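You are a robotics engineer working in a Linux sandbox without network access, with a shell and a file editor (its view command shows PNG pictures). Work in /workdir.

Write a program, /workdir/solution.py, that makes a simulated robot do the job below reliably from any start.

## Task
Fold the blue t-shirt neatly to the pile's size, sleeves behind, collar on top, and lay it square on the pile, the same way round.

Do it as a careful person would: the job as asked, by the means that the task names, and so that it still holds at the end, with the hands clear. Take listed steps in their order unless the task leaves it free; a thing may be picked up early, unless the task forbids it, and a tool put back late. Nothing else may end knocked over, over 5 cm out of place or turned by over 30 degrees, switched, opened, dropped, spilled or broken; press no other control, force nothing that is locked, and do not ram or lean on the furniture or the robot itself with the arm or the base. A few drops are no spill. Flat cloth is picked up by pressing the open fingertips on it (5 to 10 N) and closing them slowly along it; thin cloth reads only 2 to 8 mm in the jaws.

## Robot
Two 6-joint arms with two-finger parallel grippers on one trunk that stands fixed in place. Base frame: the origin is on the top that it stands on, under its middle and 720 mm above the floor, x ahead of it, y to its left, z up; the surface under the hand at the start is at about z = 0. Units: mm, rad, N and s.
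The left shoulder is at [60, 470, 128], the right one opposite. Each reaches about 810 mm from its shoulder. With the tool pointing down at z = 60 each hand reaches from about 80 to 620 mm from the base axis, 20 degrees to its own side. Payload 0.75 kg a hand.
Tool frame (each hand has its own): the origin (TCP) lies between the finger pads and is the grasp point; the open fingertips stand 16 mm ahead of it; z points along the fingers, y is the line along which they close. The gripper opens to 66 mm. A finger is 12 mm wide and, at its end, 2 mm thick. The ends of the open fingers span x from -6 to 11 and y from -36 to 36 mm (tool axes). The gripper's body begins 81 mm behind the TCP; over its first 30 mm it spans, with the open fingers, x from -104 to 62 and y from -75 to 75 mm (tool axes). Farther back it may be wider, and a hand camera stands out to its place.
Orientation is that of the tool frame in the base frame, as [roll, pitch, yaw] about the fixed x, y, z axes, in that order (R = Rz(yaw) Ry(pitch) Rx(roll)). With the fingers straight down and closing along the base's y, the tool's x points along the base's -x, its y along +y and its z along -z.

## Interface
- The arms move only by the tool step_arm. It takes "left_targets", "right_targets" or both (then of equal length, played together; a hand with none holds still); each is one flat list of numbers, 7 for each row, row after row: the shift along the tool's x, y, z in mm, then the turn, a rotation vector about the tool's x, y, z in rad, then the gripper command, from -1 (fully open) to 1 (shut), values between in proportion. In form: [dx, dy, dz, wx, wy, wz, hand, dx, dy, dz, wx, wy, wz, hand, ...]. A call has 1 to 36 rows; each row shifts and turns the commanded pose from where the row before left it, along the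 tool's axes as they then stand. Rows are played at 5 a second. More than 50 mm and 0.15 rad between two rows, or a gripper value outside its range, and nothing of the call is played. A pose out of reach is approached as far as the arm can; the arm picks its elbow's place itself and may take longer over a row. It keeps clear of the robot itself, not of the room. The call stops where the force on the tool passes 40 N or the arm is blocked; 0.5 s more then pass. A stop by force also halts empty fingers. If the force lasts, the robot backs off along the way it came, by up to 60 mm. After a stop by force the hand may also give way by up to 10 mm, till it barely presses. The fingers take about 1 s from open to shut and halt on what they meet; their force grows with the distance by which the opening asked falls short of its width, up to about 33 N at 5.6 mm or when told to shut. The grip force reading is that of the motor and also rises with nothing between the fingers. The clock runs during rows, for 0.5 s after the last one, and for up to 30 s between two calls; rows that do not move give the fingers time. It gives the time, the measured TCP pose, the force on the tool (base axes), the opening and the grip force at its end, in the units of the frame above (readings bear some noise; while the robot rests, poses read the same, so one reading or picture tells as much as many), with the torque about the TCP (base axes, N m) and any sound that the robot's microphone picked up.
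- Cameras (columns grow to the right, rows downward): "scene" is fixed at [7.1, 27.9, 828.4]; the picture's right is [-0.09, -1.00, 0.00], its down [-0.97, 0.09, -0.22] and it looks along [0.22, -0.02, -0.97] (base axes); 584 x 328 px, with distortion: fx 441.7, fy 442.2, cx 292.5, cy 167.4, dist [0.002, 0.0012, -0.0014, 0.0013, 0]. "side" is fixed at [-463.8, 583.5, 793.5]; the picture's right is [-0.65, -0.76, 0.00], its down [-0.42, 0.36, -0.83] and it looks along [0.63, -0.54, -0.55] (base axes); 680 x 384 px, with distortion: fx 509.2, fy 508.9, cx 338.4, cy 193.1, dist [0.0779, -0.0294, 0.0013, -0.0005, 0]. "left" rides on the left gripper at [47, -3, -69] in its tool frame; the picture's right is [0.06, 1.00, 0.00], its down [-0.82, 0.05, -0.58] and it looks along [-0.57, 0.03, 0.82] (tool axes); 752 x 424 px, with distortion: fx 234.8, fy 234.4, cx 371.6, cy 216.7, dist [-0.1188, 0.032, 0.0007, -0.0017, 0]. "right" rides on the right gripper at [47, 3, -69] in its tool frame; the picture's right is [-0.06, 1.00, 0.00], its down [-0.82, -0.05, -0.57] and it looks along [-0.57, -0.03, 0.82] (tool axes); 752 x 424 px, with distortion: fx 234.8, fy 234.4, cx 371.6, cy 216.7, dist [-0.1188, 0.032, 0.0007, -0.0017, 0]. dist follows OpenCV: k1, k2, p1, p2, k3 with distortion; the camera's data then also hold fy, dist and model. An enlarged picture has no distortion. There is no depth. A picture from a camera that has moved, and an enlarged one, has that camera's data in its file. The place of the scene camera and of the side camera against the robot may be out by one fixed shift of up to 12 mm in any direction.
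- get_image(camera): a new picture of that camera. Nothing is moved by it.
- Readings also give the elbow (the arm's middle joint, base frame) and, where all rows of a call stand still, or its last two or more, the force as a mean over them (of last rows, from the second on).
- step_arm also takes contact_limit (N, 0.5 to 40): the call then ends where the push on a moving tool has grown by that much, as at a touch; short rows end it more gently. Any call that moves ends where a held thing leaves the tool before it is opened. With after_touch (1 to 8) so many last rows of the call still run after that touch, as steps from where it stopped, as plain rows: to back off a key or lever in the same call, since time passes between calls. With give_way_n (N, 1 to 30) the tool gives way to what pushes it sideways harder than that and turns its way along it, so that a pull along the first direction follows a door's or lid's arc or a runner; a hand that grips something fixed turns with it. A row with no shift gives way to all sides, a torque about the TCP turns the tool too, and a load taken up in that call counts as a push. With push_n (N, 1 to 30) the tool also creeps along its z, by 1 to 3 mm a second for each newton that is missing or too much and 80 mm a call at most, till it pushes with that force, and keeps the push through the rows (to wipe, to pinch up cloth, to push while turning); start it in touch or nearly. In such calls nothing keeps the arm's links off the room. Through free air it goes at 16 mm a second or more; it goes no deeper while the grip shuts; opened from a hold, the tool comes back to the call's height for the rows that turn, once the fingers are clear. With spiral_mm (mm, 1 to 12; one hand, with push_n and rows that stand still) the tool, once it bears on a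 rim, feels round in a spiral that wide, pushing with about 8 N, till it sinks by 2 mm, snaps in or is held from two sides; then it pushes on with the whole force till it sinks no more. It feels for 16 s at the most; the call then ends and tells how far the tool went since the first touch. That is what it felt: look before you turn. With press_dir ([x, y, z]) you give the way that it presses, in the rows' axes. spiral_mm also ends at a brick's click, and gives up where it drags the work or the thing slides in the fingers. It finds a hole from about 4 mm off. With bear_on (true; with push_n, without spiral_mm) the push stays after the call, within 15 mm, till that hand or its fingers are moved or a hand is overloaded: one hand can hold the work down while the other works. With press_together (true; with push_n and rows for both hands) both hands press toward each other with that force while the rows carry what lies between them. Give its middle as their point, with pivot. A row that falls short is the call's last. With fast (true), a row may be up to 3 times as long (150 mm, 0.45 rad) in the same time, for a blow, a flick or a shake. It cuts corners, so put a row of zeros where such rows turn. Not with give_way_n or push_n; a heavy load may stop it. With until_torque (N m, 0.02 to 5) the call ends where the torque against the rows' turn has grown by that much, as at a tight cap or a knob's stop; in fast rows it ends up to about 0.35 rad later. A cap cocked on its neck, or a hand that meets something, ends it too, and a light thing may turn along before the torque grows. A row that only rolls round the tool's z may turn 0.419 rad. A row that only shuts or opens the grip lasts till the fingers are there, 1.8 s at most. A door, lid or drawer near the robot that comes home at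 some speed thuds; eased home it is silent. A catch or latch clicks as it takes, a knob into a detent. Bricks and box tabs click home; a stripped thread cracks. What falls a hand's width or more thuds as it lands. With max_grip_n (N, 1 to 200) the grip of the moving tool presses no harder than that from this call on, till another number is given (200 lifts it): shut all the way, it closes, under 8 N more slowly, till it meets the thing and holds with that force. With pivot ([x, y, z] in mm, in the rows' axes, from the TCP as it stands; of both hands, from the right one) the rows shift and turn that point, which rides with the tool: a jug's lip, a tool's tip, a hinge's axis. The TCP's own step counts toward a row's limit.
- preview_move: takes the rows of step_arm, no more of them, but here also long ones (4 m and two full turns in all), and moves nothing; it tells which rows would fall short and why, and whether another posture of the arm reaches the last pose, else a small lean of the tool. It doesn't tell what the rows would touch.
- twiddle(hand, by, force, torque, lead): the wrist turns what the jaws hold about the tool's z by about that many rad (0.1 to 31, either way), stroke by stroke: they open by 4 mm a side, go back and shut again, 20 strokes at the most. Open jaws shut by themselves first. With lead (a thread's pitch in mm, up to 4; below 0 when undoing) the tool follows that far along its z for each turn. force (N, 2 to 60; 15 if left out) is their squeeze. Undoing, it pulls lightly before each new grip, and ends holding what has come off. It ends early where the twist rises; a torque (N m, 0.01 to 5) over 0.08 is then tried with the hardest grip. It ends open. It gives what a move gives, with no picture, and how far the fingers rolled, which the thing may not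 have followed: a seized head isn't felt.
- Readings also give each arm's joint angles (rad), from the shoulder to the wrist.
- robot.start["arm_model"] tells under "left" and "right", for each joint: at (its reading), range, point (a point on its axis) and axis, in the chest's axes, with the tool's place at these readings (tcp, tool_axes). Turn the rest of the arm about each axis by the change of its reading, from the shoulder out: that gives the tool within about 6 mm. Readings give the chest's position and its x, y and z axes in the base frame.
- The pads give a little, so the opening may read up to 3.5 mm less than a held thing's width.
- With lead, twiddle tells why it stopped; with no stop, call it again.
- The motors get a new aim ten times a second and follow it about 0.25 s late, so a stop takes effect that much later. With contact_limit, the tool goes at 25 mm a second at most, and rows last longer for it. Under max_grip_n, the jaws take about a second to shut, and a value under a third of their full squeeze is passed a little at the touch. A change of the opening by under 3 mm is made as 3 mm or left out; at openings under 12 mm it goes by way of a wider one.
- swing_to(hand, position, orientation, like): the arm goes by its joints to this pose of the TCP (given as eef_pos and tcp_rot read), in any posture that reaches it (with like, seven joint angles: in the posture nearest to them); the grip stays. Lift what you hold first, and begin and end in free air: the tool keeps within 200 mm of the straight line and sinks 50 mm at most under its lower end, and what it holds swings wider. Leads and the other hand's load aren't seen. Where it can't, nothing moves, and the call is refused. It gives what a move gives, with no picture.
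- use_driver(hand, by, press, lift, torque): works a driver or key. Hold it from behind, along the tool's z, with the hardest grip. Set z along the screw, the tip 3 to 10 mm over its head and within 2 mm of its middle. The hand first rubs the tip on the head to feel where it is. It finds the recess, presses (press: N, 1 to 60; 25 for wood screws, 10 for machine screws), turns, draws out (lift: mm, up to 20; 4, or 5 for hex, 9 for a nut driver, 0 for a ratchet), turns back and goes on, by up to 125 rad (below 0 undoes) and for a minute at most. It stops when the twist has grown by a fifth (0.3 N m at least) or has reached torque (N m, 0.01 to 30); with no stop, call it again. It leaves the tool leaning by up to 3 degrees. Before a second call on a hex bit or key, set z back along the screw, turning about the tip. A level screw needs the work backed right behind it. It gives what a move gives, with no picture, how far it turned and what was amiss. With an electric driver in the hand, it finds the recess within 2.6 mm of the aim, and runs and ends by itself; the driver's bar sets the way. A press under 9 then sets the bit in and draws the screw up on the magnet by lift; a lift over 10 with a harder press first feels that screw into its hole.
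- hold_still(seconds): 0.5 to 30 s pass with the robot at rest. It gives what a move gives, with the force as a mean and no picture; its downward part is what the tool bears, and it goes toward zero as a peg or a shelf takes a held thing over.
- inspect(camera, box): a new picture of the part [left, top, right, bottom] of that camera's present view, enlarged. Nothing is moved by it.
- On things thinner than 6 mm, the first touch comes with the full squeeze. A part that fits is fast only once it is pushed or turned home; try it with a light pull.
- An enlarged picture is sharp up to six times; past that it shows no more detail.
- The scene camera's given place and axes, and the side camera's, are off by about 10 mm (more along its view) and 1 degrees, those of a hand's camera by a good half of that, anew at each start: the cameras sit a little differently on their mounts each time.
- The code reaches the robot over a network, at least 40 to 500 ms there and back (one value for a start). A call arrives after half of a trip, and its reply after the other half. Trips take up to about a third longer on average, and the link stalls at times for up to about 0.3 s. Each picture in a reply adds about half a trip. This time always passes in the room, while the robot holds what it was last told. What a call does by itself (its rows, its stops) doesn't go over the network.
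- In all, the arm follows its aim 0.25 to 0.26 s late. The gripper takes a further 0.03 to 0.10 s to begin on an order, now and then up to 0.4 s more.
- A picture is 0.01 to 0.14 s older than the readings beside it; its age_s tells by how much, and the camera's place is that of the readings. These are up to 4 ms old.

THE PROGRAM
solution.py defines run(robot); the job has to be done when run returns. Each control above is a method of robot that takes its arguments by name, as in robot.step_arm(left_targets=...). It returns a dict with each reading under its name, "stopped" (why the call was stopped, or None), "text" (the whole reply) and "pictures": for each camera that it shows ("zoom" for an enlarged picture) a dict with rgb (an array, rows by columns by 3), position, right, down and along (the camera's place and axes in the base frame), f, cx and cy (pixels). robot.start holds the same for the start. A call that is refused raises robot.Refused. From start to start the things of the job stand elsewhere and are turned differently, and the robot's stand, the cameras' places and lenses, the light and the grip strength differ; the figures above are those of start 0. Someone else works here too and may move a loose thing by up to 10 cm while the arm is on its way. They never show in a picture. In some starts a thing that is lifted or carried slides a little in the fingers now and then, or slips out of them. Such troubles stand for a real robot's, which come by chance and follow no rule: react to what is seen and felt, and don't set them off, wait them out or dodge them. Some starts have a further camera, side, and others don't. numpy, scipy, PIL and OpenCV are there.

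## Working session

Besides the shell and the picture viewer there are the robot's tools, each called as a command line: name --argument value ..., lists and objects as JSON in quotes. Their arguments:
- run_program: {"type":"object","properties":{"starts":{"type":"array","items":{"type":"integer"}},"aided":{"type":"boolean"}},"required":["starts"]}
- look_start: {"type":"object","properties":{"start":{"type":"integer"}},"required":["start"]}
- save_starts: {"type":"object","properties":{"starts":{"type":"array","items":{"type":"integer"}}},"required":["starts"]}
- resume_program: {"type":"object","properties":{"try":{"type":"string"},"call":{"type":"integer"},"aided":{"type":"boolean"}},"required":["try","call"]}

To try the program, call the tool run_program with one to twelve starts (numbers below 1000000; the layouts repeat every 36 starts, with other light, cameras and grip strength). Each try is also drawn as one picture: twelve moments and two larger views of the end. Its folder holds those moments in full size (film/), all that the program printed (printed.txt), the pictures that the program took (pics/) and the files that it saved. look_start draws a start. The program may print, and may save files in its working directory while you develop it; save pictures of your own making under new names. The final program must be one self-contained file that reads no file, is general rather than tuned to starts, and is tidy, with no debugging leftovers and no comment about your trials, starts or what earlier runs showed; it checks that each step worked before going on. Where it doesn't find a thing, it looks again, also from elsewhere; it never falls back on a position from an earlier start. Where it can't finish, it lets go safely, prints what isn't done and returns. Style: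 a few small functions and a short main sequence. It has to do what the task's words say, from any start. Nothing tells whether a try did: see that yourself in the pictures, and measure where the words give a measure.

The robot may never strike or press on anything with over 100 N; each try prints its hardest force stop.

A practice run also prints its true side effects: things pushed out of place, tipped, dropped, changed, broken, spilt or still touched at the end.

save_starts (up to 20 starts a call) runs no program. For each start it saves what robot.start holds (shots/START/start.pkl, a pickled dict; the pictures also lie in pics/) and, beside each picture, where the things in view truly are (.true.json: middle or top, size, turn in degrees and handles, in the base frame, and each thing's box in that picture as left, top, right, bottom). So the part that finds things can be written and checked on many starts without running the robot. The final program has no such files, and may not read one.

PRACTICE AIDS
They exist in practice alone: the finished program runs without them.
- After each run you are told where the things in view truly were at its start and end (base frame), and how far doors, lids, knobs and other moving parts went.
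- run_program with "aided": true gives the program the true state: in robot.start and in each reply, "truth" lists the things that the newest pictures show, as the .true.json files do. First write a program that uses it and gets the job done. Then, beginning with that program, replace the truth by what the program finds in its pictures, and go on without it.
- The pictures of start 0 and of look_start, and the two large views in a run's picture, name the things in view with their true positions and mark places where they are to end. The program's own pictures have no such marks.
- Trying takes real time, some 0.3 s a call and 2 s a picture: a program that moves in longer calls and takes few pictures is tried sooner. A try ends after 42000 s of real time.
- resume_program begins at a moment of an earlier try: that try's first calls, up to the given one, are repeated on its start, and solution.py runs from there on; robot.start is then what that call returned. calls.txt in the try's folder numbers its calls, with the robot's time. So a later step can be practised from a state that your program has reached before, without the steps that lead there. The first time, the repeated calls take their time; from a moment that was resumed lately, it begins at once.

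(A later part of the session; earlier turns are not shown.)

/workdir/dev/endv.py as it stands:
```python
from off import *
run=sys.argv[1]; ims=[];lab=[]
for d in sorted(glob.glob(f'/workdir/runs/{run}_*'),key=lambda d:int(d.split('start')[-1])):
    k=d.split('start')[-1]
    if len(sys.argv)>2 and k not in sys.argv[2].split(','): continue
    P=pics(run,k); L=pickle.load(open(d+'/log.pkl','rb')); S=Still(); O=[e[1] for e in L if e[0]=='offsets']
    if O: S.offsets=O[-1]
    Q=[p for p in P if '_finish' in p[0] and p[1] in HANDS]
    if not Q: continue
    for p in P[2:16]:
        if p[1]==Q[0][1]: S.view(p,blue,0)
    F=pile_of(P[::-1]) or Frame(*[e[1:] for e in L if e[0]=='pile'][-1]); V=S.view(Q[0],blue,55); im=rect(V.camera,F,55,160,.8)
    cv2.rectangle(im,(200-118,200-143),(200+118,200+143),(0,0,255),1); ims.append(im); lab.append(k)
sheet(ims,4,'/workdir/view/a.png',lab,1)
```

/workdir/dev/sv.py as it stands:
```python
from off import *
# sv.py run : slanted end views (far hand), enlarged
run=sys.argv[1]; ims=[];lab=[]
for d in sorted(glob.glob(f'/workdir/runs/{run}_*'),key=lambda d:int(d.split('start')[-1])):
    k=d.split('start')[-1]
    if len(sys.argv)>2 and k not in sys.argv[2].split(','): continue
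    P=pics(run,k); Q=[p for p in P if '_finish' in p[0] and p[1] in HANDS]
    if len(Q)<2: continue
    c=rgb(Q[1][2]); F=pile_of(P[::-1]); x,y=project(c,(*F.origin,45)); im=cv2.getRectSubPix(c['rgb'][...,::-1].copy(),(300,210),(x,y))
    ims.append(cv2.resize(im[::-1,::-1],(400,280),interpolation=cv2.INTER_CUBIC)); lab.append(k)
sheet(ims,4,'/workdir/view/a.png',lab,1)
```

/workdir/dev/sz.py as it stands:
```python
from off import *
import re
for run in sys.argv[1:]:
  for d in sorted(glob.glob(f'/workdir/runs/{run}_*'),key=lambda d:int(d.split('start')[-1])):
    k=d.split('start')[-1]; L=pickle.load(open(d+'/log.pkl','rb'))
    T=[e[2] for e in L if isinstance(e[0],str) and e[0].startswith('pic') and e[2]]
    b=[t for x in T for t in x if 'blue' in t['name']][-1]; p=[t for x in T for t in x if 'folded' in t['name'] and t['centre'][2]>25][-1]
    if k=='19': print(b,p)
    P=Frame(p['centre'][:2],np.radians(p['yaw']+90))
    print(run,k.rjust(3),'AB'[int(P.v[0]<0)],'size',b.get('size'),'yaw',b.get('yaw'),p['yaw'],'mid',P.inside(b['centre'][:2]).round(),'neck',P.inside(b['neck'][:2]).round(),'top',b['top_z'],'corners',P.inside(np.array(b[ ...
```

```bash
cd /workdir/dev; cat core.py | sed -n 400,820p
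```

```text
        around = cv2.getRectSubPix(grey, (121, 121), (tip[0], tip[1] + 10))
        _, score, _, at = cv2.minMaxLoc(cv2.matchTemplate(around, wedge, cv2.TM_CCOEFF_NORMED))
        if score < 0.72:
            return []
        offsets += [at[0] - 30, at[1] - 30]
    slopes = [(project(camera, tips - axis) - expected).ravel() for axis in pose[1].apply(np.eye(3))]
    return [np.linalg.lstsq(np.transpose(slopes), offsets, rcond=None)[0]]


class View:
    """A new picture, read on a level plane: +1 on the colour sought, -1 off it, 0 where it does not tell."""

    def __init__(self, arms, name, colour, z):
        self.name, self.z = name, z
        self.camera = self.picture = arms.robot.get_image(camera=name)["pictures"][name]
        self.rgb = cv2.GaussianBlur(self.picture["rgb"].astype(np.float32), (0, 0), 0.8)
        self.clear = np.ones(self.rgb.shape[:2], np.uint8)
        if name in HANDS:
            self.read_pose = arms.read_pose(name)
            arms.mounts[name] += mount_error(self.picture, self.read_pose, arms.opening(name))
            self.place_camera(arms)
            finger = np.array([(-16, -16), (10, -12), (330, 30), (450, 30), (450, 330), (60, 330), (-18, 25)])
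            for side, tip in zip((-1, 1), project(self.camera, fingertips(arms.pose(name), arms.opening(name)))):
                cv2.fillPoly(self.clear, [np.int32(tip + finger * (side, 1))], 0)
        self.evidence = np.float32(colour(self) * self.clear)

    def place_camera(self, arms):
        """Allow for what is known by now of the joints' offsets and of the camera's mount."""
        position, rotation = displaced(self.name, self.read_pose, arms.offsets[self.name])
        turn, mount = rotation * self.read_pose[1].inv(), np.median(arms.mounts[self.name] or [(0, 0, 0)], 0)
        axes = {axis: turn.apply(self.picture[axis]) for axis in ("right", "down", "along")}
        from_tool = turn.apply(self.picture["position"] - self.read_pose[0]) + rotation.apply(mount)
        self.camera = dict(self.picture, position=position + from_tool, **axes)

    def __call__(self, xy):
        pixels = project(self.camera, np.concatenate([xy, np.full_like(xy[..., :1], self.z)], -1))
        return cv2.remap(self.evidence, pixels.astype(np.float32), None, cv2.INTER_LINEAR)


def square(half, cell):
    line = np.arange(-int(half / cell), int(half / cell) + 1) * float(cell)
    return np.stack(np.meshgrid(line, line), -1)


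def fit(view, outline, frame, spot, size, reach, span, cell=2):
    """Shift frame by up to reach and turn it by up to span till the outline, within size of its
    point spot, suits the view best. Gives that frame and the share of the outline that agrees."""
    grid = square(max(size), cell)
    inside = np.zeros(grid.shape[:2], np.uint8)
    cv2.fillPoly(inside, [np.int32(((np.array(outline) - spot) / cell + len(grid) // 2) * 16)], 1, shift=4)
    depth = cell * (cv2.distanceTransform(inside, cv2.DIST_L2, 5) - cv2.distanceTransform(1 - inside, cv2.DIST_L2, 5))
    window = np.clip(3 - 3 * np.linalg.norm(grid / size, axis=2), 0, 1)
    weights = np.float32(np.sign(depth) * np.exp(-(np.clip(depth, -99, 99) / 22) ** 2) * window)
    best, search = (frame, -1), square(max(size) + reach, cell) + spot
    for turn in np.linspace(-span, span, 2 * int(span / 0.045) + 1):
        tried = frame.pinned(spot, frame.at(spot), turn)
        scores = cv2.matchTemplate(view(tried.at(search)), weights, cv2.TM_CCORR) / np.abs(weights).sum()
        _, score, _, at = cv2.minMaxLoc(scores)
        if score > best[1]:
            best = tried.pinned(spot, tried.at(spot + (np.array(at) - len(scores) // 2) * cell)), score
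    return best


def edge(view, start, way, reach=150):
    """The distance from start along way at which the colour ends."""
    distances = np.arange(0.0, reach)
    band = start + distances[:, None, None] * way + np.arange(-12, 13, 3)[:, None] * left_of(way)
    return distances[np.argmax(np.cumsum(view(band).mean(1)))]


def home_in(arms, hand, grip, frame):
    """Bring a hand down over a grip, fitting its outline anew on the way; gives the goal for the pinch."""
    arms.rise([hand], 150)
    for z, doubt in ((150, grip.doubt), (105, (26, 0.15)), (62, (12, 0))):
        facing = frame.at(grip.facing) - frame.origin
        arms.move({hand: aim(frame.at(grip.point), z, heading(facing), facing * grip.lean, OPEN)})
        frame, score = fit(View(arms, hand, blue, grip.z), grip.outline, frame, grip.spot, grip.size, *doubt)
        if score < 0.4:
            raise Trouble(grip.name + " was not found")
    return aim(frame.at(grip.point), 45, heading(facing), facing * grip.lean, grip.jaws)


def look_down(arms, hand, point, along, colour, z, height):
    """The view of a point on the level z from a hand that faces along or against the given way."""
    facing = unit(wrap(heading(along), heading(point - ARM_ROOT[hand][:2]), np.pi))
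    arms.rise([hand], z + 75)
    arms.move({hand: aim(point + (32 - 0.21 * height) * facing, max(z + height, arms.goal[hand][2]),
                         heading(facing), (0, 0), OPEN)}, {hand: aim(z=z + height)})
    return View(arms, hand, colour, z)


def middle_across(arms, hand, point, along, height=60):
    """The middle of the folded shirt beside point, its width there and the view."""
    view = look_down(arms, hand, point, along, blue, 8, height)
    left, right = (edge(view, point, side * left_of(along)) for side in (1, -1))
    return point + left_of(along) * (left - right) / 2, left + right, view


def find_end(arms, hand, tip, out):
    """The middle of the folded shirt's end that points along out."""
    for height in (140, 75):
        middle, _, view = middle_across(arms, hand, tip - 35 * out, out, height)
        tip = middle + out * (edge(view, middle - 30 * out, out) - 30)
    return tip


def find_heap(arms):
    """The crumpled shirt's frame, as the first camera that sees it well has it."""
    for name in ("scene", *HANDS):
        view = View(arms, name, blue, 12)
        heap, score = fit(view, HEAP, Frame((100, 0), np.pi / 2), (120, -15), (190, 150), 300, np.pi, 4)
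        if score > 0.5:
            return heap
    raise Trouble("the crumpled shirt was not found")


def fit_pile(view, frame, reach, span):
    return fit(view, PILE, frame, (0, 0), (170, 190), reach, span, 4)


def look_at_pile(arms, hand, pile, distance, outward, sideways, turn, colour=pale, z=RIM_LEVEL):
    """Aim a hand's camera at the pile and give its view."""
    out = unit(heading(pile.origin - ARM_ROOT[hand][:2]))
    yaw = heading(out) + turn * SIDE[hand]
    lean = outward * out + sideways * SIDE[hand] * left_of(out) - 0.19 * unit(yaw)
    tcp = (*pile.origin, RIM_LEVEL) - orientation(lean, yaw).apply((47 - 0.19 * distance, 0, 0.98 * distance - 69))
    arms.move({hand: aim(tcp[:2], tcp[2], yaw, lean, OPEN)})
    return View(arms, hand, colour, z)


def near_and_far(pile):
    return HANDS if pile.origin[1] > 0 else HANDS[::-1]


def rim_equations(view, seen, pile):
    """For each clear bit of the rim: its factors for the arm's offsets and the pile's x, y and turn, and its gap."""
    bits = [(a + (b - a) * share, left_of(unit(heading(b - a)))) for a, b in zip(RIM, RIM[1:])
            for share in np.linspace(0, 1, 2 * int(np.linalg.norm(b - a) / 12) + 1)[1::2]]
    (rim, outward), steps = map(np.array, zip(*bits)), np.arange(-12, 12.1, 0.5)
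    sums = np.cumsum(view(seen.at(rim[:, None, :2] + outward[:, None] * (steps[:, None] - 0.25))), 1)
    found = np.c_[seen.at(rim[:, :2] + outward * steps[sums.argmax(1), None]), [view.z] * len(rim)]
    rim, outward = np.c_[pile.at(rim[:, :2]), rim[:, 2]], outward @ [pile.u, pile.v]
    rays = found - view.camera["position"]
    normals = np.c_[outward, -(rays[:, :2] * outward).sum(1) / rays[:, 2]]
    shifts = [np.cross(axis, found - point) for point, axis in zip(*joints(view.name, *view.read_pose))]
    shifts += [(-1, 0, 0), (0, -1, 0), np.cross(rim - (*pile.origin, 0), (0, 0, 1)), rim - found]
    clear = (sums.max(1) - np.maximum(sums[:, -1], 0) > 6) & (normals[:, 2] > 0)
    return np.transpose([(normals * shift).sum(1) for shift in shifts])[clear]


def adjust(arms, pile, fits):
    """Alter the joints' offsets and the pile's place so that the fits of all views agree, outliers apart."""
    rows = []
    for view, seen in fits:
        own = rim_equations(view, seen, pile)
        rows.append(np.c_[own[:, :8] * (view.name == "left"), own[:, :8] * (view.name == "right"), own[:, 8:]])
    factors, gaps = np.vstack(rows)[:, :-1], np.vstack(rows)[:, -1]
    stiffness = np.diag((4 / np.r_[USUAL_OFFSETS, USUAL_OFFSETS, 100, 100, 1]) ** 2)
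    pull, weights = stiffness @ np.r_[arms.offsets["left"], arms.offsets["right"], 0, 0, 0], 1
    for _ in range(10):
        change = np.linalg.solve(factors.T * weights @ factors + stiffness, factors.T * weights @ gaps - pull)
        weights = 1 / (1 + ((gaps - factors @ change) / 2.5) ** 2)
    arms.offsets = {"left": arms.offsets["left"] + change[:8], "right": arms.offsets["right"] + change[8:16]}
    return Frame(pile.origin + change[16:18], pile.angle + change[18])


def reconcile(arms, views, pile):
    """The pile's place by all views, which also settle which end is the collar."""
    pile = max(pile, Frame(pile.origin, pile.angle + np.pi),
               key=lambda frame: sum(fit_pile(view, frame, 90, 0.25)[1] for view in views))
    for doubt in ((90, 0.25), (30, 0.1), (8, 0)):
        fits = [(view, *fit_pile(view, pile, *doubt)) for view in views]
        pile = adjust(arms, pile, [(view, seen) for view, seen, score in fits if score > 0.2])
        for view in views:
            view.place_camera(arms)
    return pile


def survey(arms, pile):
    """Look at the pile from many postures of both arms; this gives its place and the offsets of their joints."""
    views = []
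    for hand, plan in zip(near_and_far(pile), (NEAR_VIEWS, FAR_VIEWS)):
        views += [look_at_pile(arms, hand, pile, *how) for how in plan]
        arms.park([hand])
    return reconcile(arms, views, pile)


def pile_guesses(arms):
    """Likely places of the pile as the parked hands and the scene camera see them, the best first."""
    fits = [fit_pile(View(arms, name, pale, RIM_LEVEL), Frame((200, 230 * side), 0), 140, np.pi)
            for hand, side in SIDE.items() for name in (hand, "scene")]
    return [frame for frame, _ in sorted(fits, key=lambda found: -found[1])]


def find_pile(arms):
    """The pile's frame, with v toward its collar."""
    for guess in pile_guesses(arms):
        hand = near_and_far(guess)[0]
        pile, score = fit_pile(look_at_pile(arms, hand, guess, *NEAR_VIEWS[0]), guess, 120, np.pi)
        if score > 0.33:
            return survey(arms, pile)
        arms.park([hand])
    raise Trouble("the pile was not found")


def check_pile(arms, pile):
    """The pile's place, found anew if it has been moved."""
    hand = near_and_far(pile)[0]
    seen, score = fit_pile(look_at_pile(arms, hand, pile, *NEAR_VIEWS[0]), pile, 120, 0.5)
    arms.park([hand])
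    stayed = score > 0.25 and np.abs(pile.inside(seen.at(RIM[:, :2])) - RIM[:, :2]).max() < 13
    return pile if stayed else find_pile(arms)


# ---------------------------------------------------------------- folding

def take(arms, frame, thickness=1, **grips):
    """Find and pinch the grips that are named for the hands, looking first where frame has them."""
    goals = {hand: home_in(arms, hand, grip, frame) for hand, grip in grips.items()}
    arms.pinch(goals, " and ".join(grip.name for grip in grips.values()), thickness)


def spread(arms, way):
    """Let the shirt hang by its cuffs and lay it face up with the hem toward x * way; the left hand lets go.
    Gives the frame in which the hem is to be expected."""
    x, y, early, last = (330, 68, (-48, -44), 175) if way > 0 else (160, 130, (40, 10), 140)

    def hold(back, half, z, lean, **pace):
        return dict({hand: aim((x - way * back, y + side * half), z, -side * np.pi / 2, (0, -side * lean))
                     for hand, side in SIDE.items()}, **pace)

    arms.carry(dict({hand: aim(z=100) for hand in HANDS}, step=30), hold(way * (x - 270), 160, 280, 0.5),
               hold(way * (x - 270), 215, 420, 0.6))
    arms.carry(hold(early[0], 220, 415, 0.6), hold(early[1], 228, 365, 0.5, step=25), hold(0, 228, 320, 0.4, step=15))
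    left_x = max(190, x - 225 * way)
    arms.carry(hold(90, 228, 260, 0.4),
               dict(left=aim((left_x, y + 228), last, lean=(0, -0.3)),
                    right=aim((max(135, x - 225 * way), y - 228), last)),
               dict(left=aim((left_x, y + 210), 150 if way > 0 else 70)))
    arms.let_go(["left"])
    arms.move(dict(left=aim((280, y + 170), 300, jaws=OPEN)))
    return Frame((0, 0), np.pi / 2 * (1 - way), way).pinned(HEM.point, (315, -42) if way > 0 else (162, 56))


def lay_collar(arms, way):
    """Hang the shirt by cuff and hem and lay its collar part flat; the right hand lets go.
    Gives the frame in which the shoulder is to be expected."""
    y, cuff = (-200, (180, 120)) if way > 0 else (0, (160, 105))

    def spot(ahead, left):
        return 282 + way * ahead, y + left

    arms.carry(dict(left=aim(z=100), right=aim(z=200), step=30),
               dict(left=aim((270 + 40 * way, y + 170), 400, -np.pi / 2 * (1 + way / 2), (0, -0.3)),
                    right=aim((270 - 40 * way, y - 70), 300, np.pi / 2 * (1 + way / 2), (0, 0.2))),
               dict(left=aim(spot(-70, 215), 530, -np.pi / 2, (0, 0)),
                    right=aim(spot(-70, -90), 430, np.pi / 2 * (1 + way), (0, 0))),
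               dict(left=aim(spot(-165, 198), 480), right=aim(spot(-160, -120), 405), step=25))
    arms.carry(dict(left=aim(spot(-140, 216), 365), right=aim(spot(-130, -100), 290)),
               dict(left=aim(spot(-20, 360), 150), right=aim(spot(*cuff), 70)), step=35)
    arms.let_go(["right"])
    return Frame((0, 0), np.pi / 2 + 0.3 * way, way).pinned(SHOULDER.point, spot(80, 44))


def free_place(pile, way):
    """Where the long folded strip can lie clear of the pile, in reach of both hands."""
    angle, middle, shift = (1.47, (287, -85), (0, -1)) if way > 0 else (2.1, (290, 55), (0.3, 1))
    rim = pile.at(square(1, 0.2).reshape(-1, 2) * (95, 112))
    for distance in range(0, 200, 5):
        strip = Frame(middle + distance * np.array(shift), angle, way)
        if (np.abs(strip.inside(rim)) > (139, 223)).any(1).all():
            return strip.pinned((0, STRIP_LENGTH / 2), strip.origin)
    raise Trouble("there is no room beside the pile")


def landing_errors(arms, strip):
    """For each hand: how much farther along u than planned the first side's edge has come to lie."""
    planned = {"right": (60 - 8 * strip.flip, 112), "left": (-25 - 5 * strip.flip, 400)}
    return {hand: np.clip(edge(View(arms, hand, blue, 3), strip.at((u - 35, v)), strip.u, 70) - 35, -20, 20)
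            for hand, (u, v) in planned.items()}


def fold_sides(arms, strip):
    """Hang the shirt by one side and lay it down to and fro, so that both sides come to lie under it.
    The way back is suited to where the first side has landed."""
    errors = dict.fromkeys(HANDS, 0)

    def hold(u, z, lean=0.0, **pace):
        """The wider pinch at the hem has used up more cloth, so that hand keeps nearer to where the cloth lands."""
        places = {"right": (u, SHOULDER.point[1] - 3, z),
                  "left": (u - 14 * lean, HEM.point[1] + 3, z - 10 + 20 * lean)}
        goals = {}
        for hand, (u, v, z) in places.items():
            facing = -strip.v * SIDE[hand]
            goals[hand] = aim(strip.at((u + 1.1 * errors[hand], v)), z * (1 + errors[hand] / 380), heading(facing),
                              0.15 * facing - lean * strip.u)
        return dict(goals, **pace)

    y = arms.goal["left"][1]
    arms.carry(dict(left=aim(z=200), right=aim(z=100), step=30),
               dict(left=aim((280, y - 12), 390, -np.pi / 2, (0, -0.2)),
                    right=aim((280, y - 382), 390, np.pi / 2, (0, 0.2))),
               hold(131, 369))
    arms.carry(hold(131, 369, rows=3), hold(27, 304), step=30)
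    arms.carry(hold(-73, 226), hold(-104, 191), step=30)
    errors = landing_errors(arms, strip)
    arms.carry(hold(-107, 187), hold(-87, 177), hold(-50, 152, 0.1), hold(4, 120, 0.3), hold(44, 90, 0.5), step=25)
    arms.carry(hold(77, 54, 0.5), hold(92, 26, 0.5, step=12), step=25)
    arms.let_go(HANDS, away=strip.u * 12)


def measure_strip(arms, strip):
    """The strip's frame with its origin where it is to be doubled."""
    collar = find_end(arms, "right", strip.at((0, 4)), -strip.v)
    arms.park(["right"])
    hem = find_end(arms, "left", strip.at((0, STRIP_LENGTH)), strip.v)
    if abs(np.linalg.norm(hem - collar) - STRIP_LENGTH) > 70:
        raise Trouble("the shirt does not lie flat with its sides folded")
    along = unit(heading(hem - collar))
    expected = collar + along * (FOLDED_LENGTH - 6)
    middle, width, _ = middle_across(arms, "left", expected, along)
    arms.park(["left"])
    return Frame(middle if abs(width - STRIP_WIDTH) < 30 else expected, heading(-along))


def astride(frame, v, z, way, lifted=0.0, jaws=KEEP, **pace):
    """Goals for both hands, facing each other across the v axis of frame and shifted together into reach.
    The hand on the pile's side leans less, unless it has to make room for the other. As the strip is
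    lifted (0 to 1), both lean farther inward, which keeps its sides from swinging open."""
    near, far = HANDS[::int(way)]
    places = {near: frame.at((57 + 3 * lifted, v)), far: frame.at((-57 - 3 * lifted, v))}
    shift = sum(into_reach(hand, place, z) for hand, place in places.items())
    far_goal = aim(places[far] + shift, z, heading(frame.u), frame.u * (0.89 + 0.2 * lifted), jaws)
    near_lean = max(0.29 + 0.2 * lifted, 1.18 - nearest_lean(far, far_goal) @ frame.u)
    near_goal = aim(places[near] + shift, z, heading(-frame.u), -frame.u * near_lean, jaws)
    return dict({near: near_goal, far: far_goal}, **pace)


def lay_on_pile(arms, fold, pile):
    """Lift the strip across its middle, so that it hangs doubled, and lay it down from the collar on."""
    way = -np.sign(pile.v[0])
    fold = Frame(fold.at((-4, 0)), fold.angle)
    arms.move(astride(fold, 0, 200, way), astride(fold, 0, 80, way))
    arms.pinch(astride(fold, 0, 45, way, jaws=62), "the strip", thickness=3.9, force=9, farther=0)
    first, last = fold.at((0, 110 if way < 0 else 0)), pile.at((0, 162))
    high, turn = PILE_TOP + FOLDED_LENGTH + 22, wrap(pile.angle - fold.angle)
    arms.carry(astride(fold, 10, 90, way, step=25),
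               *[astride(Frame(first + (last - first) * share, fold.angle + turn * share), 0, high, way, share)
                 for share in np.linspace(0, 1, 5)], step=30)
    for v, z in ((160, 229), (145, 216), (84, 184), (-20, 89), (-78, 41), (-97, 27)):
        arms.carry(astride(pile, v, PILE_TOP + z, way, 1, rows=3), step=25)
    arms.let_go(HANDS, away=-pile.v * 15)


def check_result(arms, pile):
    """Look at the folded shirt from above and compare its size and edges with the pile's."""
    arms.park()
    view = look_at_pile(arms, near_and_far(pile)[0], pile, *NEAR_VIEWS[0], blue, PILE_TOP + 15)
    for way, size in zip((pile.u, pile.v), PILE_SIZE):
        starts = pile.origin + np.outer((-55, 0, 55), left_of(way))
        gaps = [max(edge(view, start, side * way) for start in starts) - size / 2 for side in (-1, 1)]
        if np.abs([*gaps, sum(gaps)]).max() > 25:
            raise Trouble("the shirt does not lie within 25 mm of the pile's size and edges")


def fold_shirt(arms):
    """The whole job. way is 1 where the shirt's hem is to be spread away from the robot, and -1 where toward it."""
    arms.park()
    pile = find_pile(arms)
    heap = find_heap(arms)
    way = -np.sign(heap.u[1])
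    take(arms, heap, left=CUFFS[int(way < 0)], right=CUFFS[int(way > 0)])
    take(arms, spread(arms, way), thickness=2.65, left=HEM)
    take(arms, lay_collar(arms, way), right=SHOULDER)
    strip = free_place(pile, way)
    fold_sides(arms, strip)
    fold = measure_strip(arms, strip)
    pile = check_pile(arms, pile)
    lay_on_pile(arms, fold, pile)
    check_result(arms, pile)


def run(robot):
    arms = Arms(robot)
    try:
        fold_shirt(arms)
    except (Trouble, robot.Refused) as trouble:
        print("Not done:", trouble)
        with suppress(Trouble, robot.Refused):
            arms.put_down()
    with suppress(Trouble, robot.Refused):
        arms.park()
```

```bash
cd /workdir/dev; grep "Not done\|errors\|CRASH" ../runs/030_*/log.txt | cut -c1-200; python3 pk.py 030; python3 sz.py 030; python3 endv.py 030
```

```text
../runs/030_start100/log.txt:errors {'right': np.float64(-19.0), 'left': np.float64(-4.0)}
../runs/030_start101/log.txt:errors {'right': np.float64(16.0), 'left': np.float64(7.0)}
../runs/030_start104/log.txt:errors {'right': np.float64(-13.0), 'left': np.float64(-11.0)}
../runs/030_start105/log.txt:errors {'right': np.float64(-9.0), 'left': np.float64(-7.0)}
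../runs/030_start105/log.txt:Not done: the shirt does not lie within 25 mm of the pile's size and edges
../runs/030_start113/log.txt:errors {'right': np.float64(-3.0), 'left': np.float64(11.0)}
../runs/030_start118/log.txt:errors {'right': np.float64(-9.0), 'left': np.float64(-11.0)}
../runs/030_start142/log.txt:errors {'right': np.float64(-20.0), 'left': np.float64(-10.0)}
../runs/030_start180/log.txt:errors {'right': np.float64(-6.0), 'left': np.float64(0.0)}
../runs/030_start75/log.txt:errors {'right': np.float64(12.0), 'left': np.float64(2.0)}
../runs/030_start87/log.txt:errors {'right': np.float64(-1.0), 'left': np.float64(-1.0)}
../runs/030_start93/log.txt:errors {'right': np.float64(-3.0), 'left': np.float64(-6.0)}
../runs/030_start96/log.txt:errors {'right': np.float64(-2.0), 'left': np.float64(-8.0)}
030  75 A strip [184, 177, 175] widths [171 182 191 199 200 198] extent [ 94 108] 202 ends [114 104] 218
030  87 A strip [177, 173, 176] widths [171 182 187 201 206 204] extent [ 93 113] 206 ends [114 105] 219
030  93 A strip [181, 179, 119] widths [179 194 200 202 203 197] extent [105  98] 203 ends [112 103] 215
030  96 A strip [184, 165, 152] widths [179 190 198 205 206 203] extent [ 90 124] 214 ends [112 110] 222
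030 100 B strip [175, 174, 188] widths [169 177 188 194 193 184] extent [100  96] 196 ends [115  96] 211
030 101 B strip [193, 193, 200] widths [180 188 199 206 206 202] extent [111 102] 213 ends [112 109] 221
030 104 B strip [151, 170, 175] widths [176 193 198 203 188 188] extent [ 93 111] 204 ends [103 118] 221
030 105 B strip [169, 176, 186] widths [174 186 205 206 224 211] extent [124 100] 224 ends [110 108] 218
030 113 B strip [186, 183, 195] widths [183 196 202 205 193 185] extent [116  92] 208 ends [110 109] 219
030 118 B strip [183, 170, 187] widths [172 179 198 210 212 209] extent [105 107] 212 ends [108 103] 211
030 142 A strip [172, 171, 170] widths [186 191 193 202 200 198] extent [103  99] 202 ends [124 100] 224
030 180 A strip [178, 175, 189] widths [184 194 200 208 207 199] extent [102 110] 212 ends [113 112] 225
030  75 A size None yaw None -100.0 mid [  6. -11.] neck [ 11. 108.] top 78.0 corners [[95, -115], [108, 85], [-98, 96], [-78, -103]]
030  87 A size None yaw None -91.0 mid [  4. -14.] neck [ 25. 101.] top 80.0 corners [[83, -118], [120, 77], [-92, 94], [-80, -103]]
030  93 A size None yaw None -115.0 mid [  2. -17.] neck [-15. 101.] top 83.0 corners [[87, -113], [91, 87], [-96, 97], [-80, -111]]
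030  96 A size None yaw None -92.0 mid [ 5. -9.] neck [ 18. 113.] top 78.0 corners [[93, -108], [119, 84], [-62, 116], [-94, -95]]
030 100 B size None yaw None 65.0 mid [ 2. -9.] neck [  6. 105.] top 79.0 corners [[96, -95], [78, 105], [-101, 85], [-78, -108]]
030 101 B size None yaw None 114.0 mid [-9. -5.] neck [-18. 119.] top 86.0 corners [[-102, -95], [83, -91], [94, 96], [-111, 92]]
030 104 B size None yaw None 81.0 mid [ 1. -5.] neck [ 15. 118.] top 77.0 corners [[81, -108], [95, 108], [-75, 120], [-89, -99]]
030 105 B size None yaw None 62.0 mid [ -8. -10.] neck [ -8. 106.] top 79.0 corners [[89, -107], [107, 84], [-124, 79], [-85, -108]]
030 113 B size None yaw None 62.0 mid [ -8. -11.] neck [-29. 106.] top 84.0 corners [[90, -102], [72, 101], [-115, 83], [-92, -112]]
030 118 B size None yaw None 85.0 mid [ 3. -8.] neck [  5. 105.] top 77.0 corners [[87, -103], [92, 88], [-103, 88], [-68, -109]]
030 142 A size None yaw None -76.0 mid [  7. -13.] neck [ 26. 108.] top 84.0 corners [[-79, -110], [94, -110], [111, 96], [-96, 90]]
030 180 A size None yaw None -78.0 mid [  5. -11.] neck [ 28. 107.] top 78.0 corners [[-91, -98], [83, -113], [120, 82], [-80, 104]]
```

View /workdir/view/a.png

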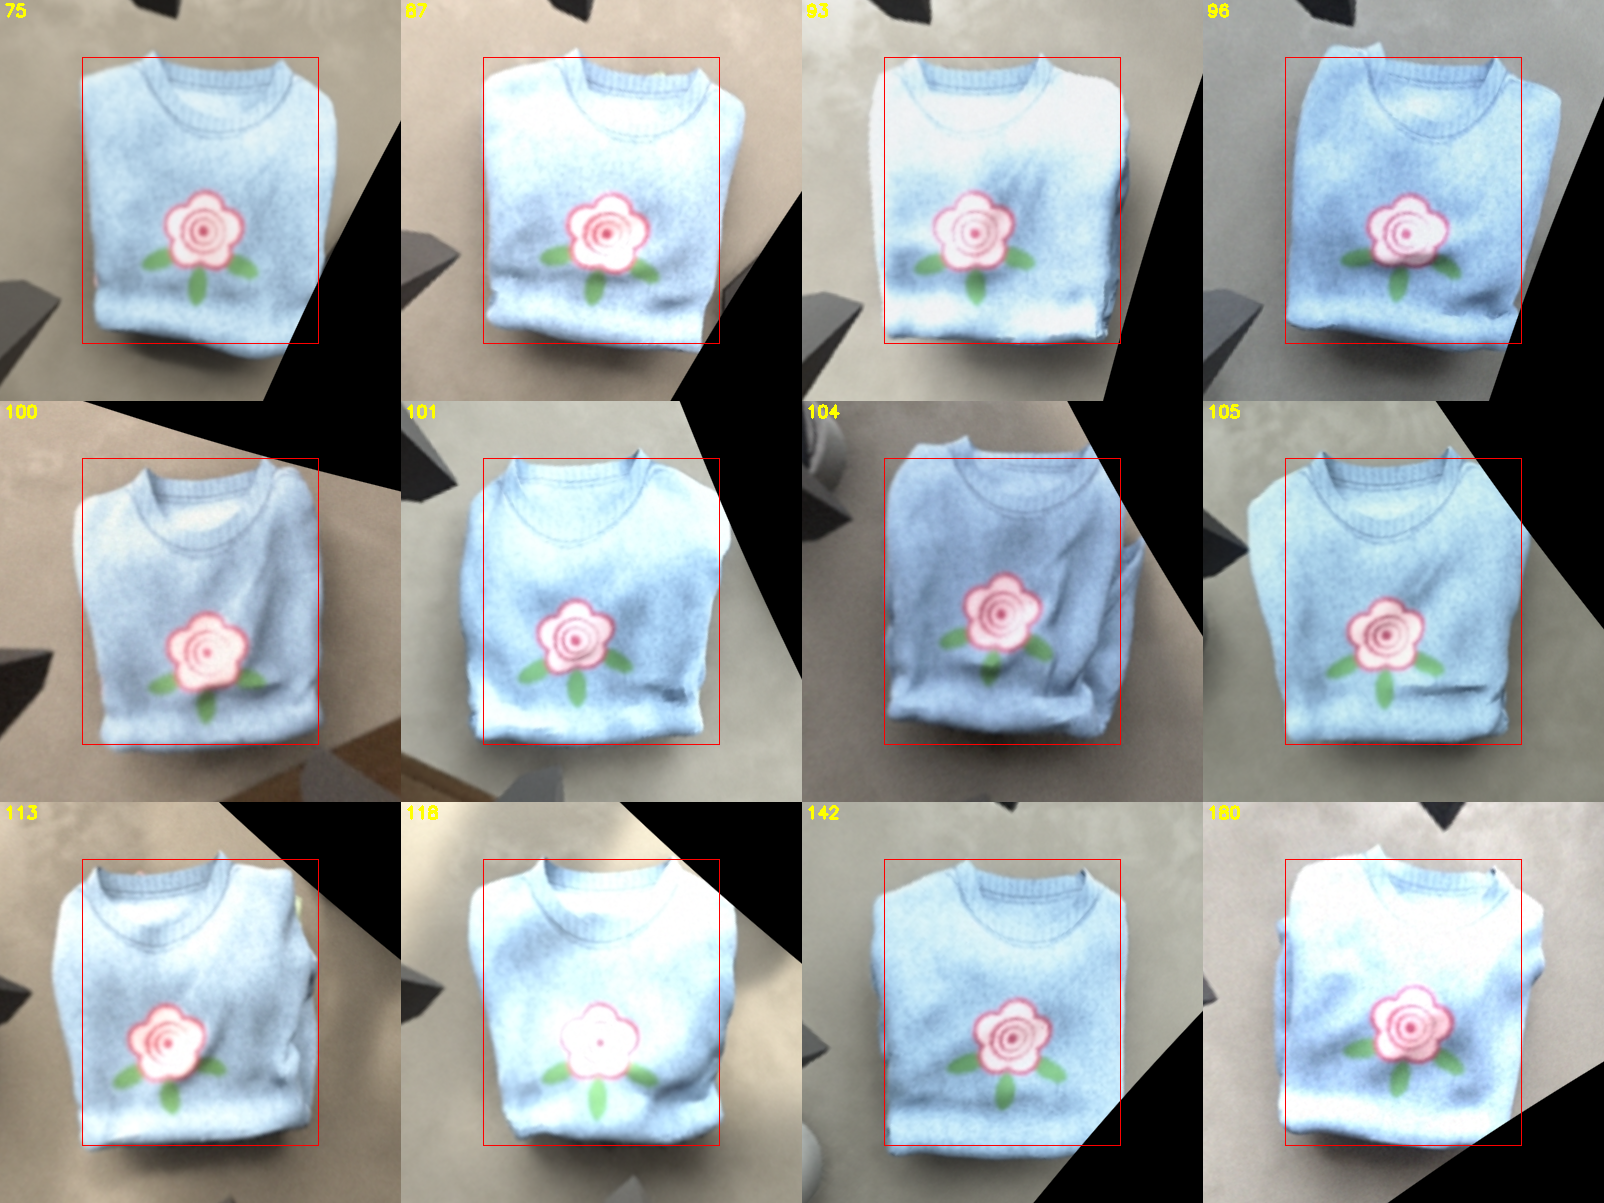

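```bash
cd /workdir/dev; cat pk.py; cat mk.py; cat spy.py real.py; python3 sv.py 030
```

```text
from off import *
import re
# packet's outline from the last overhead picture, in the true pile frame
def packet(run,k):
    d=f'/workdir/runs/{run}_start{k}'; P=pics(run,k); L=pickle.load(open(d+'/log.pkl','rb')); S=Still(); O=[e[1] for e in L if e[0]=='offsets']
    if O: S.offsets=O[-1]
    Q=[p for p in P if ('_finish' in p[0] or 'check_result' in p[0]) and p[1] in HANDS]
    if not Q: return
    Q=[p for p in Q if '_finish' in p[0]] or Q
    for p in P[2:16]:
        if p[1]==Q[0][1]: S.view(p,blue,0)
    F=pile_of(P[::-1]) or Frame(*[e[1:] for e in L if e[0]=='pile'][-1]); V=S.view(Q[0],blue,55)
    E=np.array([[edge(V,F.at((0,v)),s*F.u) for s in(-1,1)] for v in(-85,-40,0,40,60,78)])
    ends=[edge(V,F.at((0,0)),-F.v),edge(V,F.at((0,0)),F.v)]
    return E,ends,F
if __name__=='__main__':
  for run in sys.argv[1:]:
    for d in sorted(glob.glob(f'/workdir/runs/{run}_*'),key=lambda d:int(d.split('start')[-1])):
        k=d.split('start')[-1]; r=packet(run,k)
        if not r: continue
        E,ends,F=r; T=open(d+'/log.txt').read(); w=[int(float(x)) for x in re.findall(r'WIDTH ([\d.]+)',T)]
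        print(run,k.rjust(3),'AB'[int(F.v[0]<0)],'strip',[w[1],w[4],w[3]] if len(w)>4 else w,'widths',E.sum(1).astype(int),'extent',E.max(0).astype(int),int(E.max(0).sum()),'ends',np.int32(ends),int(sum(ends)))
"mk.py 'starts:dict' ... -> dev solution with per-start variants"
import sys,pickle,numpy as np
V={}
for a in sys.argv[1:]:
    ks,d=a.split(':',1)
    for k in ks.split(','):
        s=pickle.load(open(f'/workdir/shots/{k}/start.pkl','rb')); V.setdefault(round(float(np.sum(s['left_eef_pos'])+np.sum(s['right_eef_pos'])),1),{}).update(eval('dict(%s)'%d))
open('/workdir/solution.py','w').write(''.join(open(f).read() for f in('core.py','spy.py','real.py'))+'_VAR=%r\n'%V)


# ======================= dev only =======================
import sys as _sys, time as _time, pickle as _pickle, traceback as _tb
np.set_printoptions(suppress=True,precision=1,linewidth=200)
_LOG=open('log.txt','w'); _REC=[]; _G={}
def print(*a):
    _LOG.write(' '.join(map(str,a))+'\n'); _LOG.flush()
_BODY=np.array([[x,y,z] for x in np.linspace(-104,62,6) for y in np.linspace(-75,75,5) for z in(-81,-111)]+[[x,y,z] for x in(47,85) for y in(-22,22) for z in(-55,-100)]+[[x,y,z] for x in(-30,30) for y in(-30,30) for z in(-160,-200,-230)]+[[0,y,z] for y in(-36,36) for z in(-40,16)])
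_W={}
def _where():
    f=_sys._getframe(2); n=[]
    while f and f.f_code.co_name not in('run','_run'):
        if f.f_code.co_name not in('move','carry','picture','__init__','<dictcomp>','<listcomp>','_w','<lambda>','fold_shirt','carry_exactly'): n.append(f.f_code.co_name)
        f=f.f_back
    return '.'.join(n[::-1])
def _warn(tag,poses):
    P={h:p+R.apply(_BODY) for h,(p,R) in poses.items()}; d={'hands':np.linalg.norm(P['left'][:,None]-P['right'],axis=2).min()-30}
    for h,Q in P.items():
        x=np.interp(Q[:,2],[100,420],[0,-100]); d['pole'+h[0]]=(np.hypot(Q[:,0]-x,Q[:,1])-np.where(Q[:,2]<105,48,22)).min()-20
        d['window'+h[0]]=570-Q[:,0].max(); d['base'+h[0]]=np.linalg.norm((Q-ARM_ROOT[h])[:,:2],axis=1).min()-70
    for k,v in d.items():
        if v<_W.get((tag,k),0): _W[tag,k]=v
class Spy:
    def __init__(s,robot): s.r=robot; s.start=robot.start; s.Refused=robot.Refused; s.truth=robot.start.get('truth'); s.n=0; s.dry=type(robot).__name__=='Fake'
    def step_arm(s,**a):
        tag=_where(); t0=_time.time(); A=_G['arms']; r=s.r.step_arm(**a); s.n+=1
        print('%d %s wall %.0f clock %s %s'%(s.n,tag,_time.time()-t0,r.get('clock'),r['stopped'] or ''))
        for h in HANDS:
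            if h+'_targets' in a:
                R=Rotation.from_euler('xyz',r[h+'_tcp_rot']); M=R.as_matrix()
                print('    %s cmd %s off %s rot %s tilt %.0f cross %.0f F %s w %.1f gf %.0f'%(h[0],A.sent[h][0].round(),r[h+'_eef_pos']-A.sent[h][0],np.degrees((R*A.sent[h][1].inv()).as_rotvec()),np.degrees(np.arccos(np.clip(-M[2,2],-1,1))),np.degrees(np.arcsin(M[2,1])),r[h+'_force'],r[h+'_gripper_width'],r[h+'_grip_force']))
        x=[e for e in r['text'].split('chest axes')[1].split('\n')[1:] if e.strip()]+[e for e in r['text'].split('clock')[0].split('\n') if e.strip() and not s.dry]
        if x and x!=_G.get('x'): print('    TEXT',' '.join(x)[:400])
        _G['x']=x; _REC.append((tag,{k:v for k,v in r.items() if k not in('text','pictures')},dict(A.goal)))
        return r
    def get_image(s,camera):
        r=s.r.get_image(camera=camera); s.n+=1
        if r.get('truth'): s.truth=r['truth']
        _REC.append(('pic '+camera,{k:v for k,v in r['pictures'][camera].items() if k!='rgb'},r.get('truth'),_where())); return r
    def __getattr__(s,k): return getattr(s.r,k)
def _shirt():
    T=[t for t in _G['spy'].truth or [] if 'blue' in t['name']]; return T[0] if T else None
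def _pile():
    if _G['spy'].dry and 'pile' not in _G: _G['pile']=Frame((75,215),np.radians(151))
    T=sorted([t for t in _G['spy'].truth or [] if 'folded' in t['name']],key=lambda t:-t['centre'][2])
    if T and T[0]['centre'][2]>25: _G['pile']=Frame(T[0]['centre'][:2],np.radians(T[0]['yaw']+90))
    return _G.get('pile')
def _tell(tag,F=None,cams=('scene',)):
    for c in cams:
        if c!='side' or c in _G['spy'].start['pictures']: _G['spy'].get_image(camera=c)
    t=_shirt()
    if t: print('  TRUTH',tag,[[*(F.inside(p[:2]) if F else np.array(p[:2])).round().astype(int).tolist(),int(p[2])] for p in(*t['own_corners'],t['neck'])],'top',t['top_z'],'corners',[(F.inside(p[:2]) if F else np.array(p[:2])).round().astype(int).tolist() for p in t['corners']])
def _hook(name,after=None,before=None,cls=None):
    f=getattr(cls,name) if cls else globals()[name]
    def _w(*a,**k):
        if before: before(*a,**k)
        r=f(*a,**k); q=after(r,*a,**k) if after else None
        return r if q is None else q
    setattr(cls,name,_w) if cls else globals().__setitem__(name,_w)
def _fit(r,view,outline,frame,spot,*a):
    if _G.get('quiet'): _G['quiet'].append(r[1]); return (frame,1) if _G['spy'].dry else None
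    print('    FIT %.2f moved'%r[1],frame.inside(r[0].at(spot))-spot,'turn %.0f'%np.degrees(r[0].angle-frame.angle)); _REC.append(('fit',r[0].origin,r[0].angle,r[0].flip,r[1])); _G['frame']=r[0]
    if outline is PILE and _pile(): print('      vs truth',_pile().inside(r[0].at(spot))-spot,'%.0f'%np.degrees(wrap(r[0].angle-_pile().angle)))
    if _G['spy'].dry and a[1]<150: return frame,1
def _reconciled(r,arms,views,pile):
    q=np.array(_G.pop('quiet')[1:]).reshape(5,-1); print('  VOTE %.3f %.3f'%(q[0].mean(),q[1].mean()),'scores',(q[-1]*100).astype(int)); print('  MOUNT',[(len(m),np.median(m,0)) for m in arms.mounts.values() if m])
    if _G['spy'].dry: arms.offsets={h:np.zeros(8) for h in HANDS}
    print('  OFFSETS',*[np.degrees(o) for o in arms.offsets.values()]); _REC.append(('offsets',dict(arms.offsets))); return _pilecheck('near',r)
def _pilecheck(tag,F):
    P=_pile()
    if P: print('  PILE',tag,P.inside(F.origin),'turn %.1f'%np.degrees(wrap(F.angle-P.angle)))
    _REC.append(('pile',F.origin,F.angle))
    if _G['spy'].dry: return P
_plan=Arms.plan
def _plan2(s,leg,hands,step):
    tag=_where().replace('._plan2','')
    for row in _plan(s,leg,hands,step): _warn(tag,row[1]); yield row
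Arms.plan=_plan2
_hook('__init__',lambda r,s,robot:_G.__setitem__('arms',s),cls=Arms)
_hook('fit',_fit)
_hook('pile_guesses',lambda r,a:[_pilecheck('guess',g) or g for g in r])
_hook('reconcile',_reconciled,lambda *a:_G.__setitem__('quiet',[0]))
_hook('find_end',lambda r,a,h,tip,out:print('    END moved',Frame(tip,heading(out)).inside(r)) or (tip if _G['spy'].dry or _G.get('ghost') else None))
_hook('middle_across',lambda r,a,h,p,*k:print('    WIDTH',r[1]) or ((p,180,r[2]) if _G['spy'].dry or _G.get('ghost') else None))
_hook('free_place',lambda r,*a:print('  STRIP at',r.origin))
_run=run
def run(robot):
    _G['spy']=s=Spy(robot); t0=_time.time(); _pile()
    try: _setup(s); _run(s); _finish(s)
    except Exception: print('CRASH',_tb.format_exc())
    print('WARN',' '.join('%s/%s:%d'%(*k,v) for k,v in _W.items() if v<-10)); print('total wall %.0f'%(_time.time()-t0)); _pickle.dump(_REC,open('log.pkl','wb'))
def _finish(s): pass
def _setup(s):
    def stage(tag,F=lambda r,*a:r): return lambda r,*a:_tell(tag,F(r,*a))
    _hook('spread',stage('spread')); _hook('lay_collar',stage('collar'))
    _hook('fold_sides',lambda r,a,f:_tell('strip',_G.pop('strip')),lambda a,f:_G.__setitem__('strip',f))
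    _hook('carry',lambda r,*a,**k:_tell('lay',_G['strip'],('scene','side')) if 'strip' in _G and LAYPICS else None,cls=Arms)
    _hook('measure_strip',lambda r,a,f:_tell('fold',r,()))
    _hook('landing_errors',lambda r,*a:print('errors',r))
    v=_VAR.get(round(float(np.sum(s.start['left_eef_pos'])+np.sum(s.start['right_eef_pos'])),1),{}); globals().update(v); print('VARIANT',v)
def _finish(s):
    a=_G['arms']; P=_pile(); print('FINISH'); _tell('end',P,('scene','side'))
    n,f=near_and_far(P); look_at_pile(a,n,P,340,0,0,0); _tell('end',P,()); a.park([n]); look_at_pile(a,f,P,260,.9,0,0); a.park([f])
LAYPICS=True
```

View /workdir/view/a.png

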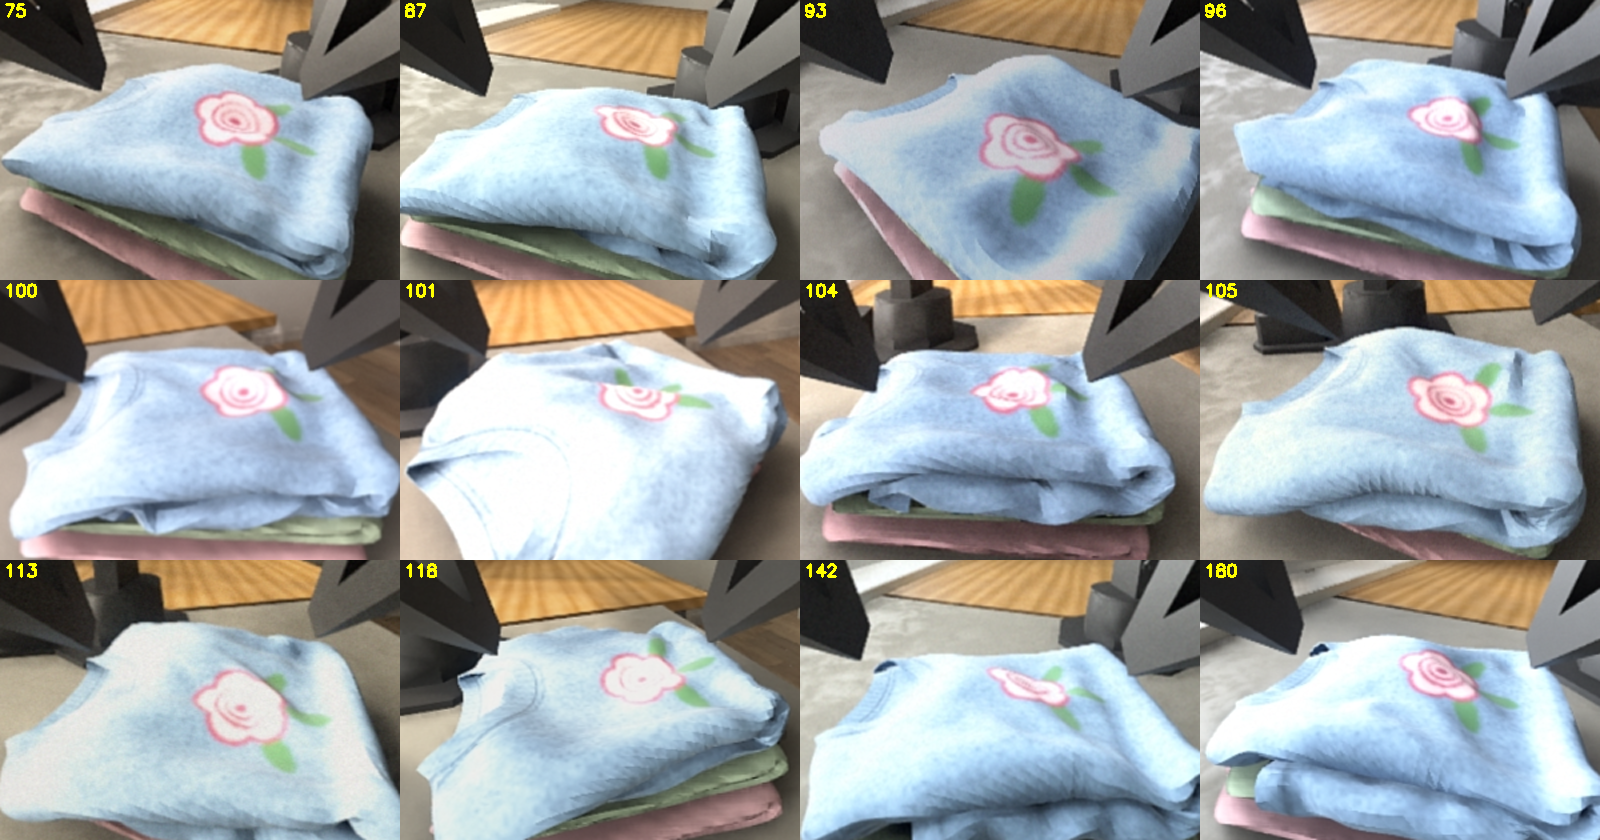

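```bash
cd /workdir/runs/030_start105; wc -l calls.txt; tail -32 calls.txt | cut -c1-110; grep -n "check_pile\|lay_on_pile\|measure_strip\|TRUTH fold\|TRUTH end\|total wall" log.txt | cut -c1-220 | tail -40
```

```text
140 calls.txt
109 134.2 s step_arm
110 137.4 s step_arm
111 139.2 s step_arm
112 139.2 s get_image
113 141.2 s step_arm
114 145.3 s step_arm
115 146.5 s step_arm
116 147.9 s step_arm
117 152.0 s step_arm
118 159.9 s step_arm
119 160.6 s step_arm
120 162.1 s step_arm
121 163.2 s step_arm
122 164.7 s step_arm
123 166.5 s step_arm
124 167.8 s step_arm
125 169.0 s step_arm
126 170.3 s step_arm
127 171.5 s step_arm
128 172.4 s step_arm
129 175.4 s step_arm
130 177.2 s step_arm
131 177.2 s get_image
132 179.0 s step_arm
133 179.1 s get_image
134 179.2 s get_image
135 181.0 s step_arm
136 181.0 s get_image
137 182.8 s step_arm
138 185.8 s step_arm
139 185.8 s get_image
140 189.2 s step_arm
165:97 measure_strip.find_end.middle_across.look_down wall 1 clock 123.8 
168:99 measure_strip.find_end.middle_across.look_down wall 1 clock 125.1 
172:101 measure_strip.park.rise wall 1 clock 126.4 
174:102 measure_strip.park wall 1 clock 127.9 
176:103 measure_strip.find_end.middle_across.look_down wall 1 clock 129.7 
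179:105 measure_strip.find_end.middle_across.look_down wall 1 clock 131.0 
183:107 measure_strip.middle_across.look_down wall 1 clock 132.7 
186:109 measure_strip.park.rise wall 1 clock 134.2 
188:110 measure_strip.park wall 2 clock 137.4 
190:  TRUTH fold [[-48, -186, 2], [26, -195, 2], [-76, 120, 1], [50, 155, 10], [-12, 228, 2]] top 24.0 corners [[-115, -180], [73, -197], [68, 220], [-99, 219]]
191:111 check_pile.look_at_pile wall 1 clock 139.2 
195:113 check_pile.park wall 1 clock 141.2 
197:114 lay_on_pile wall 3 clock 145.3 
200:115 lay_on_pile.pinch wall 1 clock 146.5 
203:116 lay_on_pile.pinch wall 15 clock 147.9 
206:117 lay_on_pile.pinch.press_and_shut wall 131 clock 152.0 
209:118 lay_on_pile wall 201 clock 159.9 
212:119 lay_on_pile wall 14 clock 160.6 
215:120 lay_on_pile wall 23 clock 162.1 
218:121 lay_on_pile wall 17 clock 163.2 
221:122 lay_on_pile wall 23 clock 164.7 
224:123 lay_on_pile wall 41 clock 166.5 
227:124 lay_on_pile wall 34 clock 167.8 
230:125 lay_on_pile wall 31 clock 169.0 
233:126 lay_on_pile.let_go.set_jaws wall 41 clock 170.3 
236:127 lay_on_pile.let_go wall 20 clock 171.5 
252:  TRUTH end [[-85, 79, 44], [32, 60, 58], [-4, 59, 54], [-15, 63, 43], [-8, 106, 43]] top 79.0 corners [[89, -107], [107, 84], [-124, 79], [-85, -108]]
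255:  TRUTH end [[-85, 79, 44], [32, 60, 58], [-4, 59, 54], [-15, 63, 43], [-8, 106, 43]] top 79.0 corners [[89, -107], [107, 84], [-124, 79], [-85, -108]]
262:WARN take.home_in/polel:-37 take.pinch/polel:-62 take.pinch.press_and_shut/polel:-62 spread/polel:-37 lay_collar/baser:-16 lay_on_pile/poler:-28 lay_on_pile/basel:-50 lay_on_pile.let_go.set_jaws/poler:-15 _finish.loo
263:total wall 1737
```

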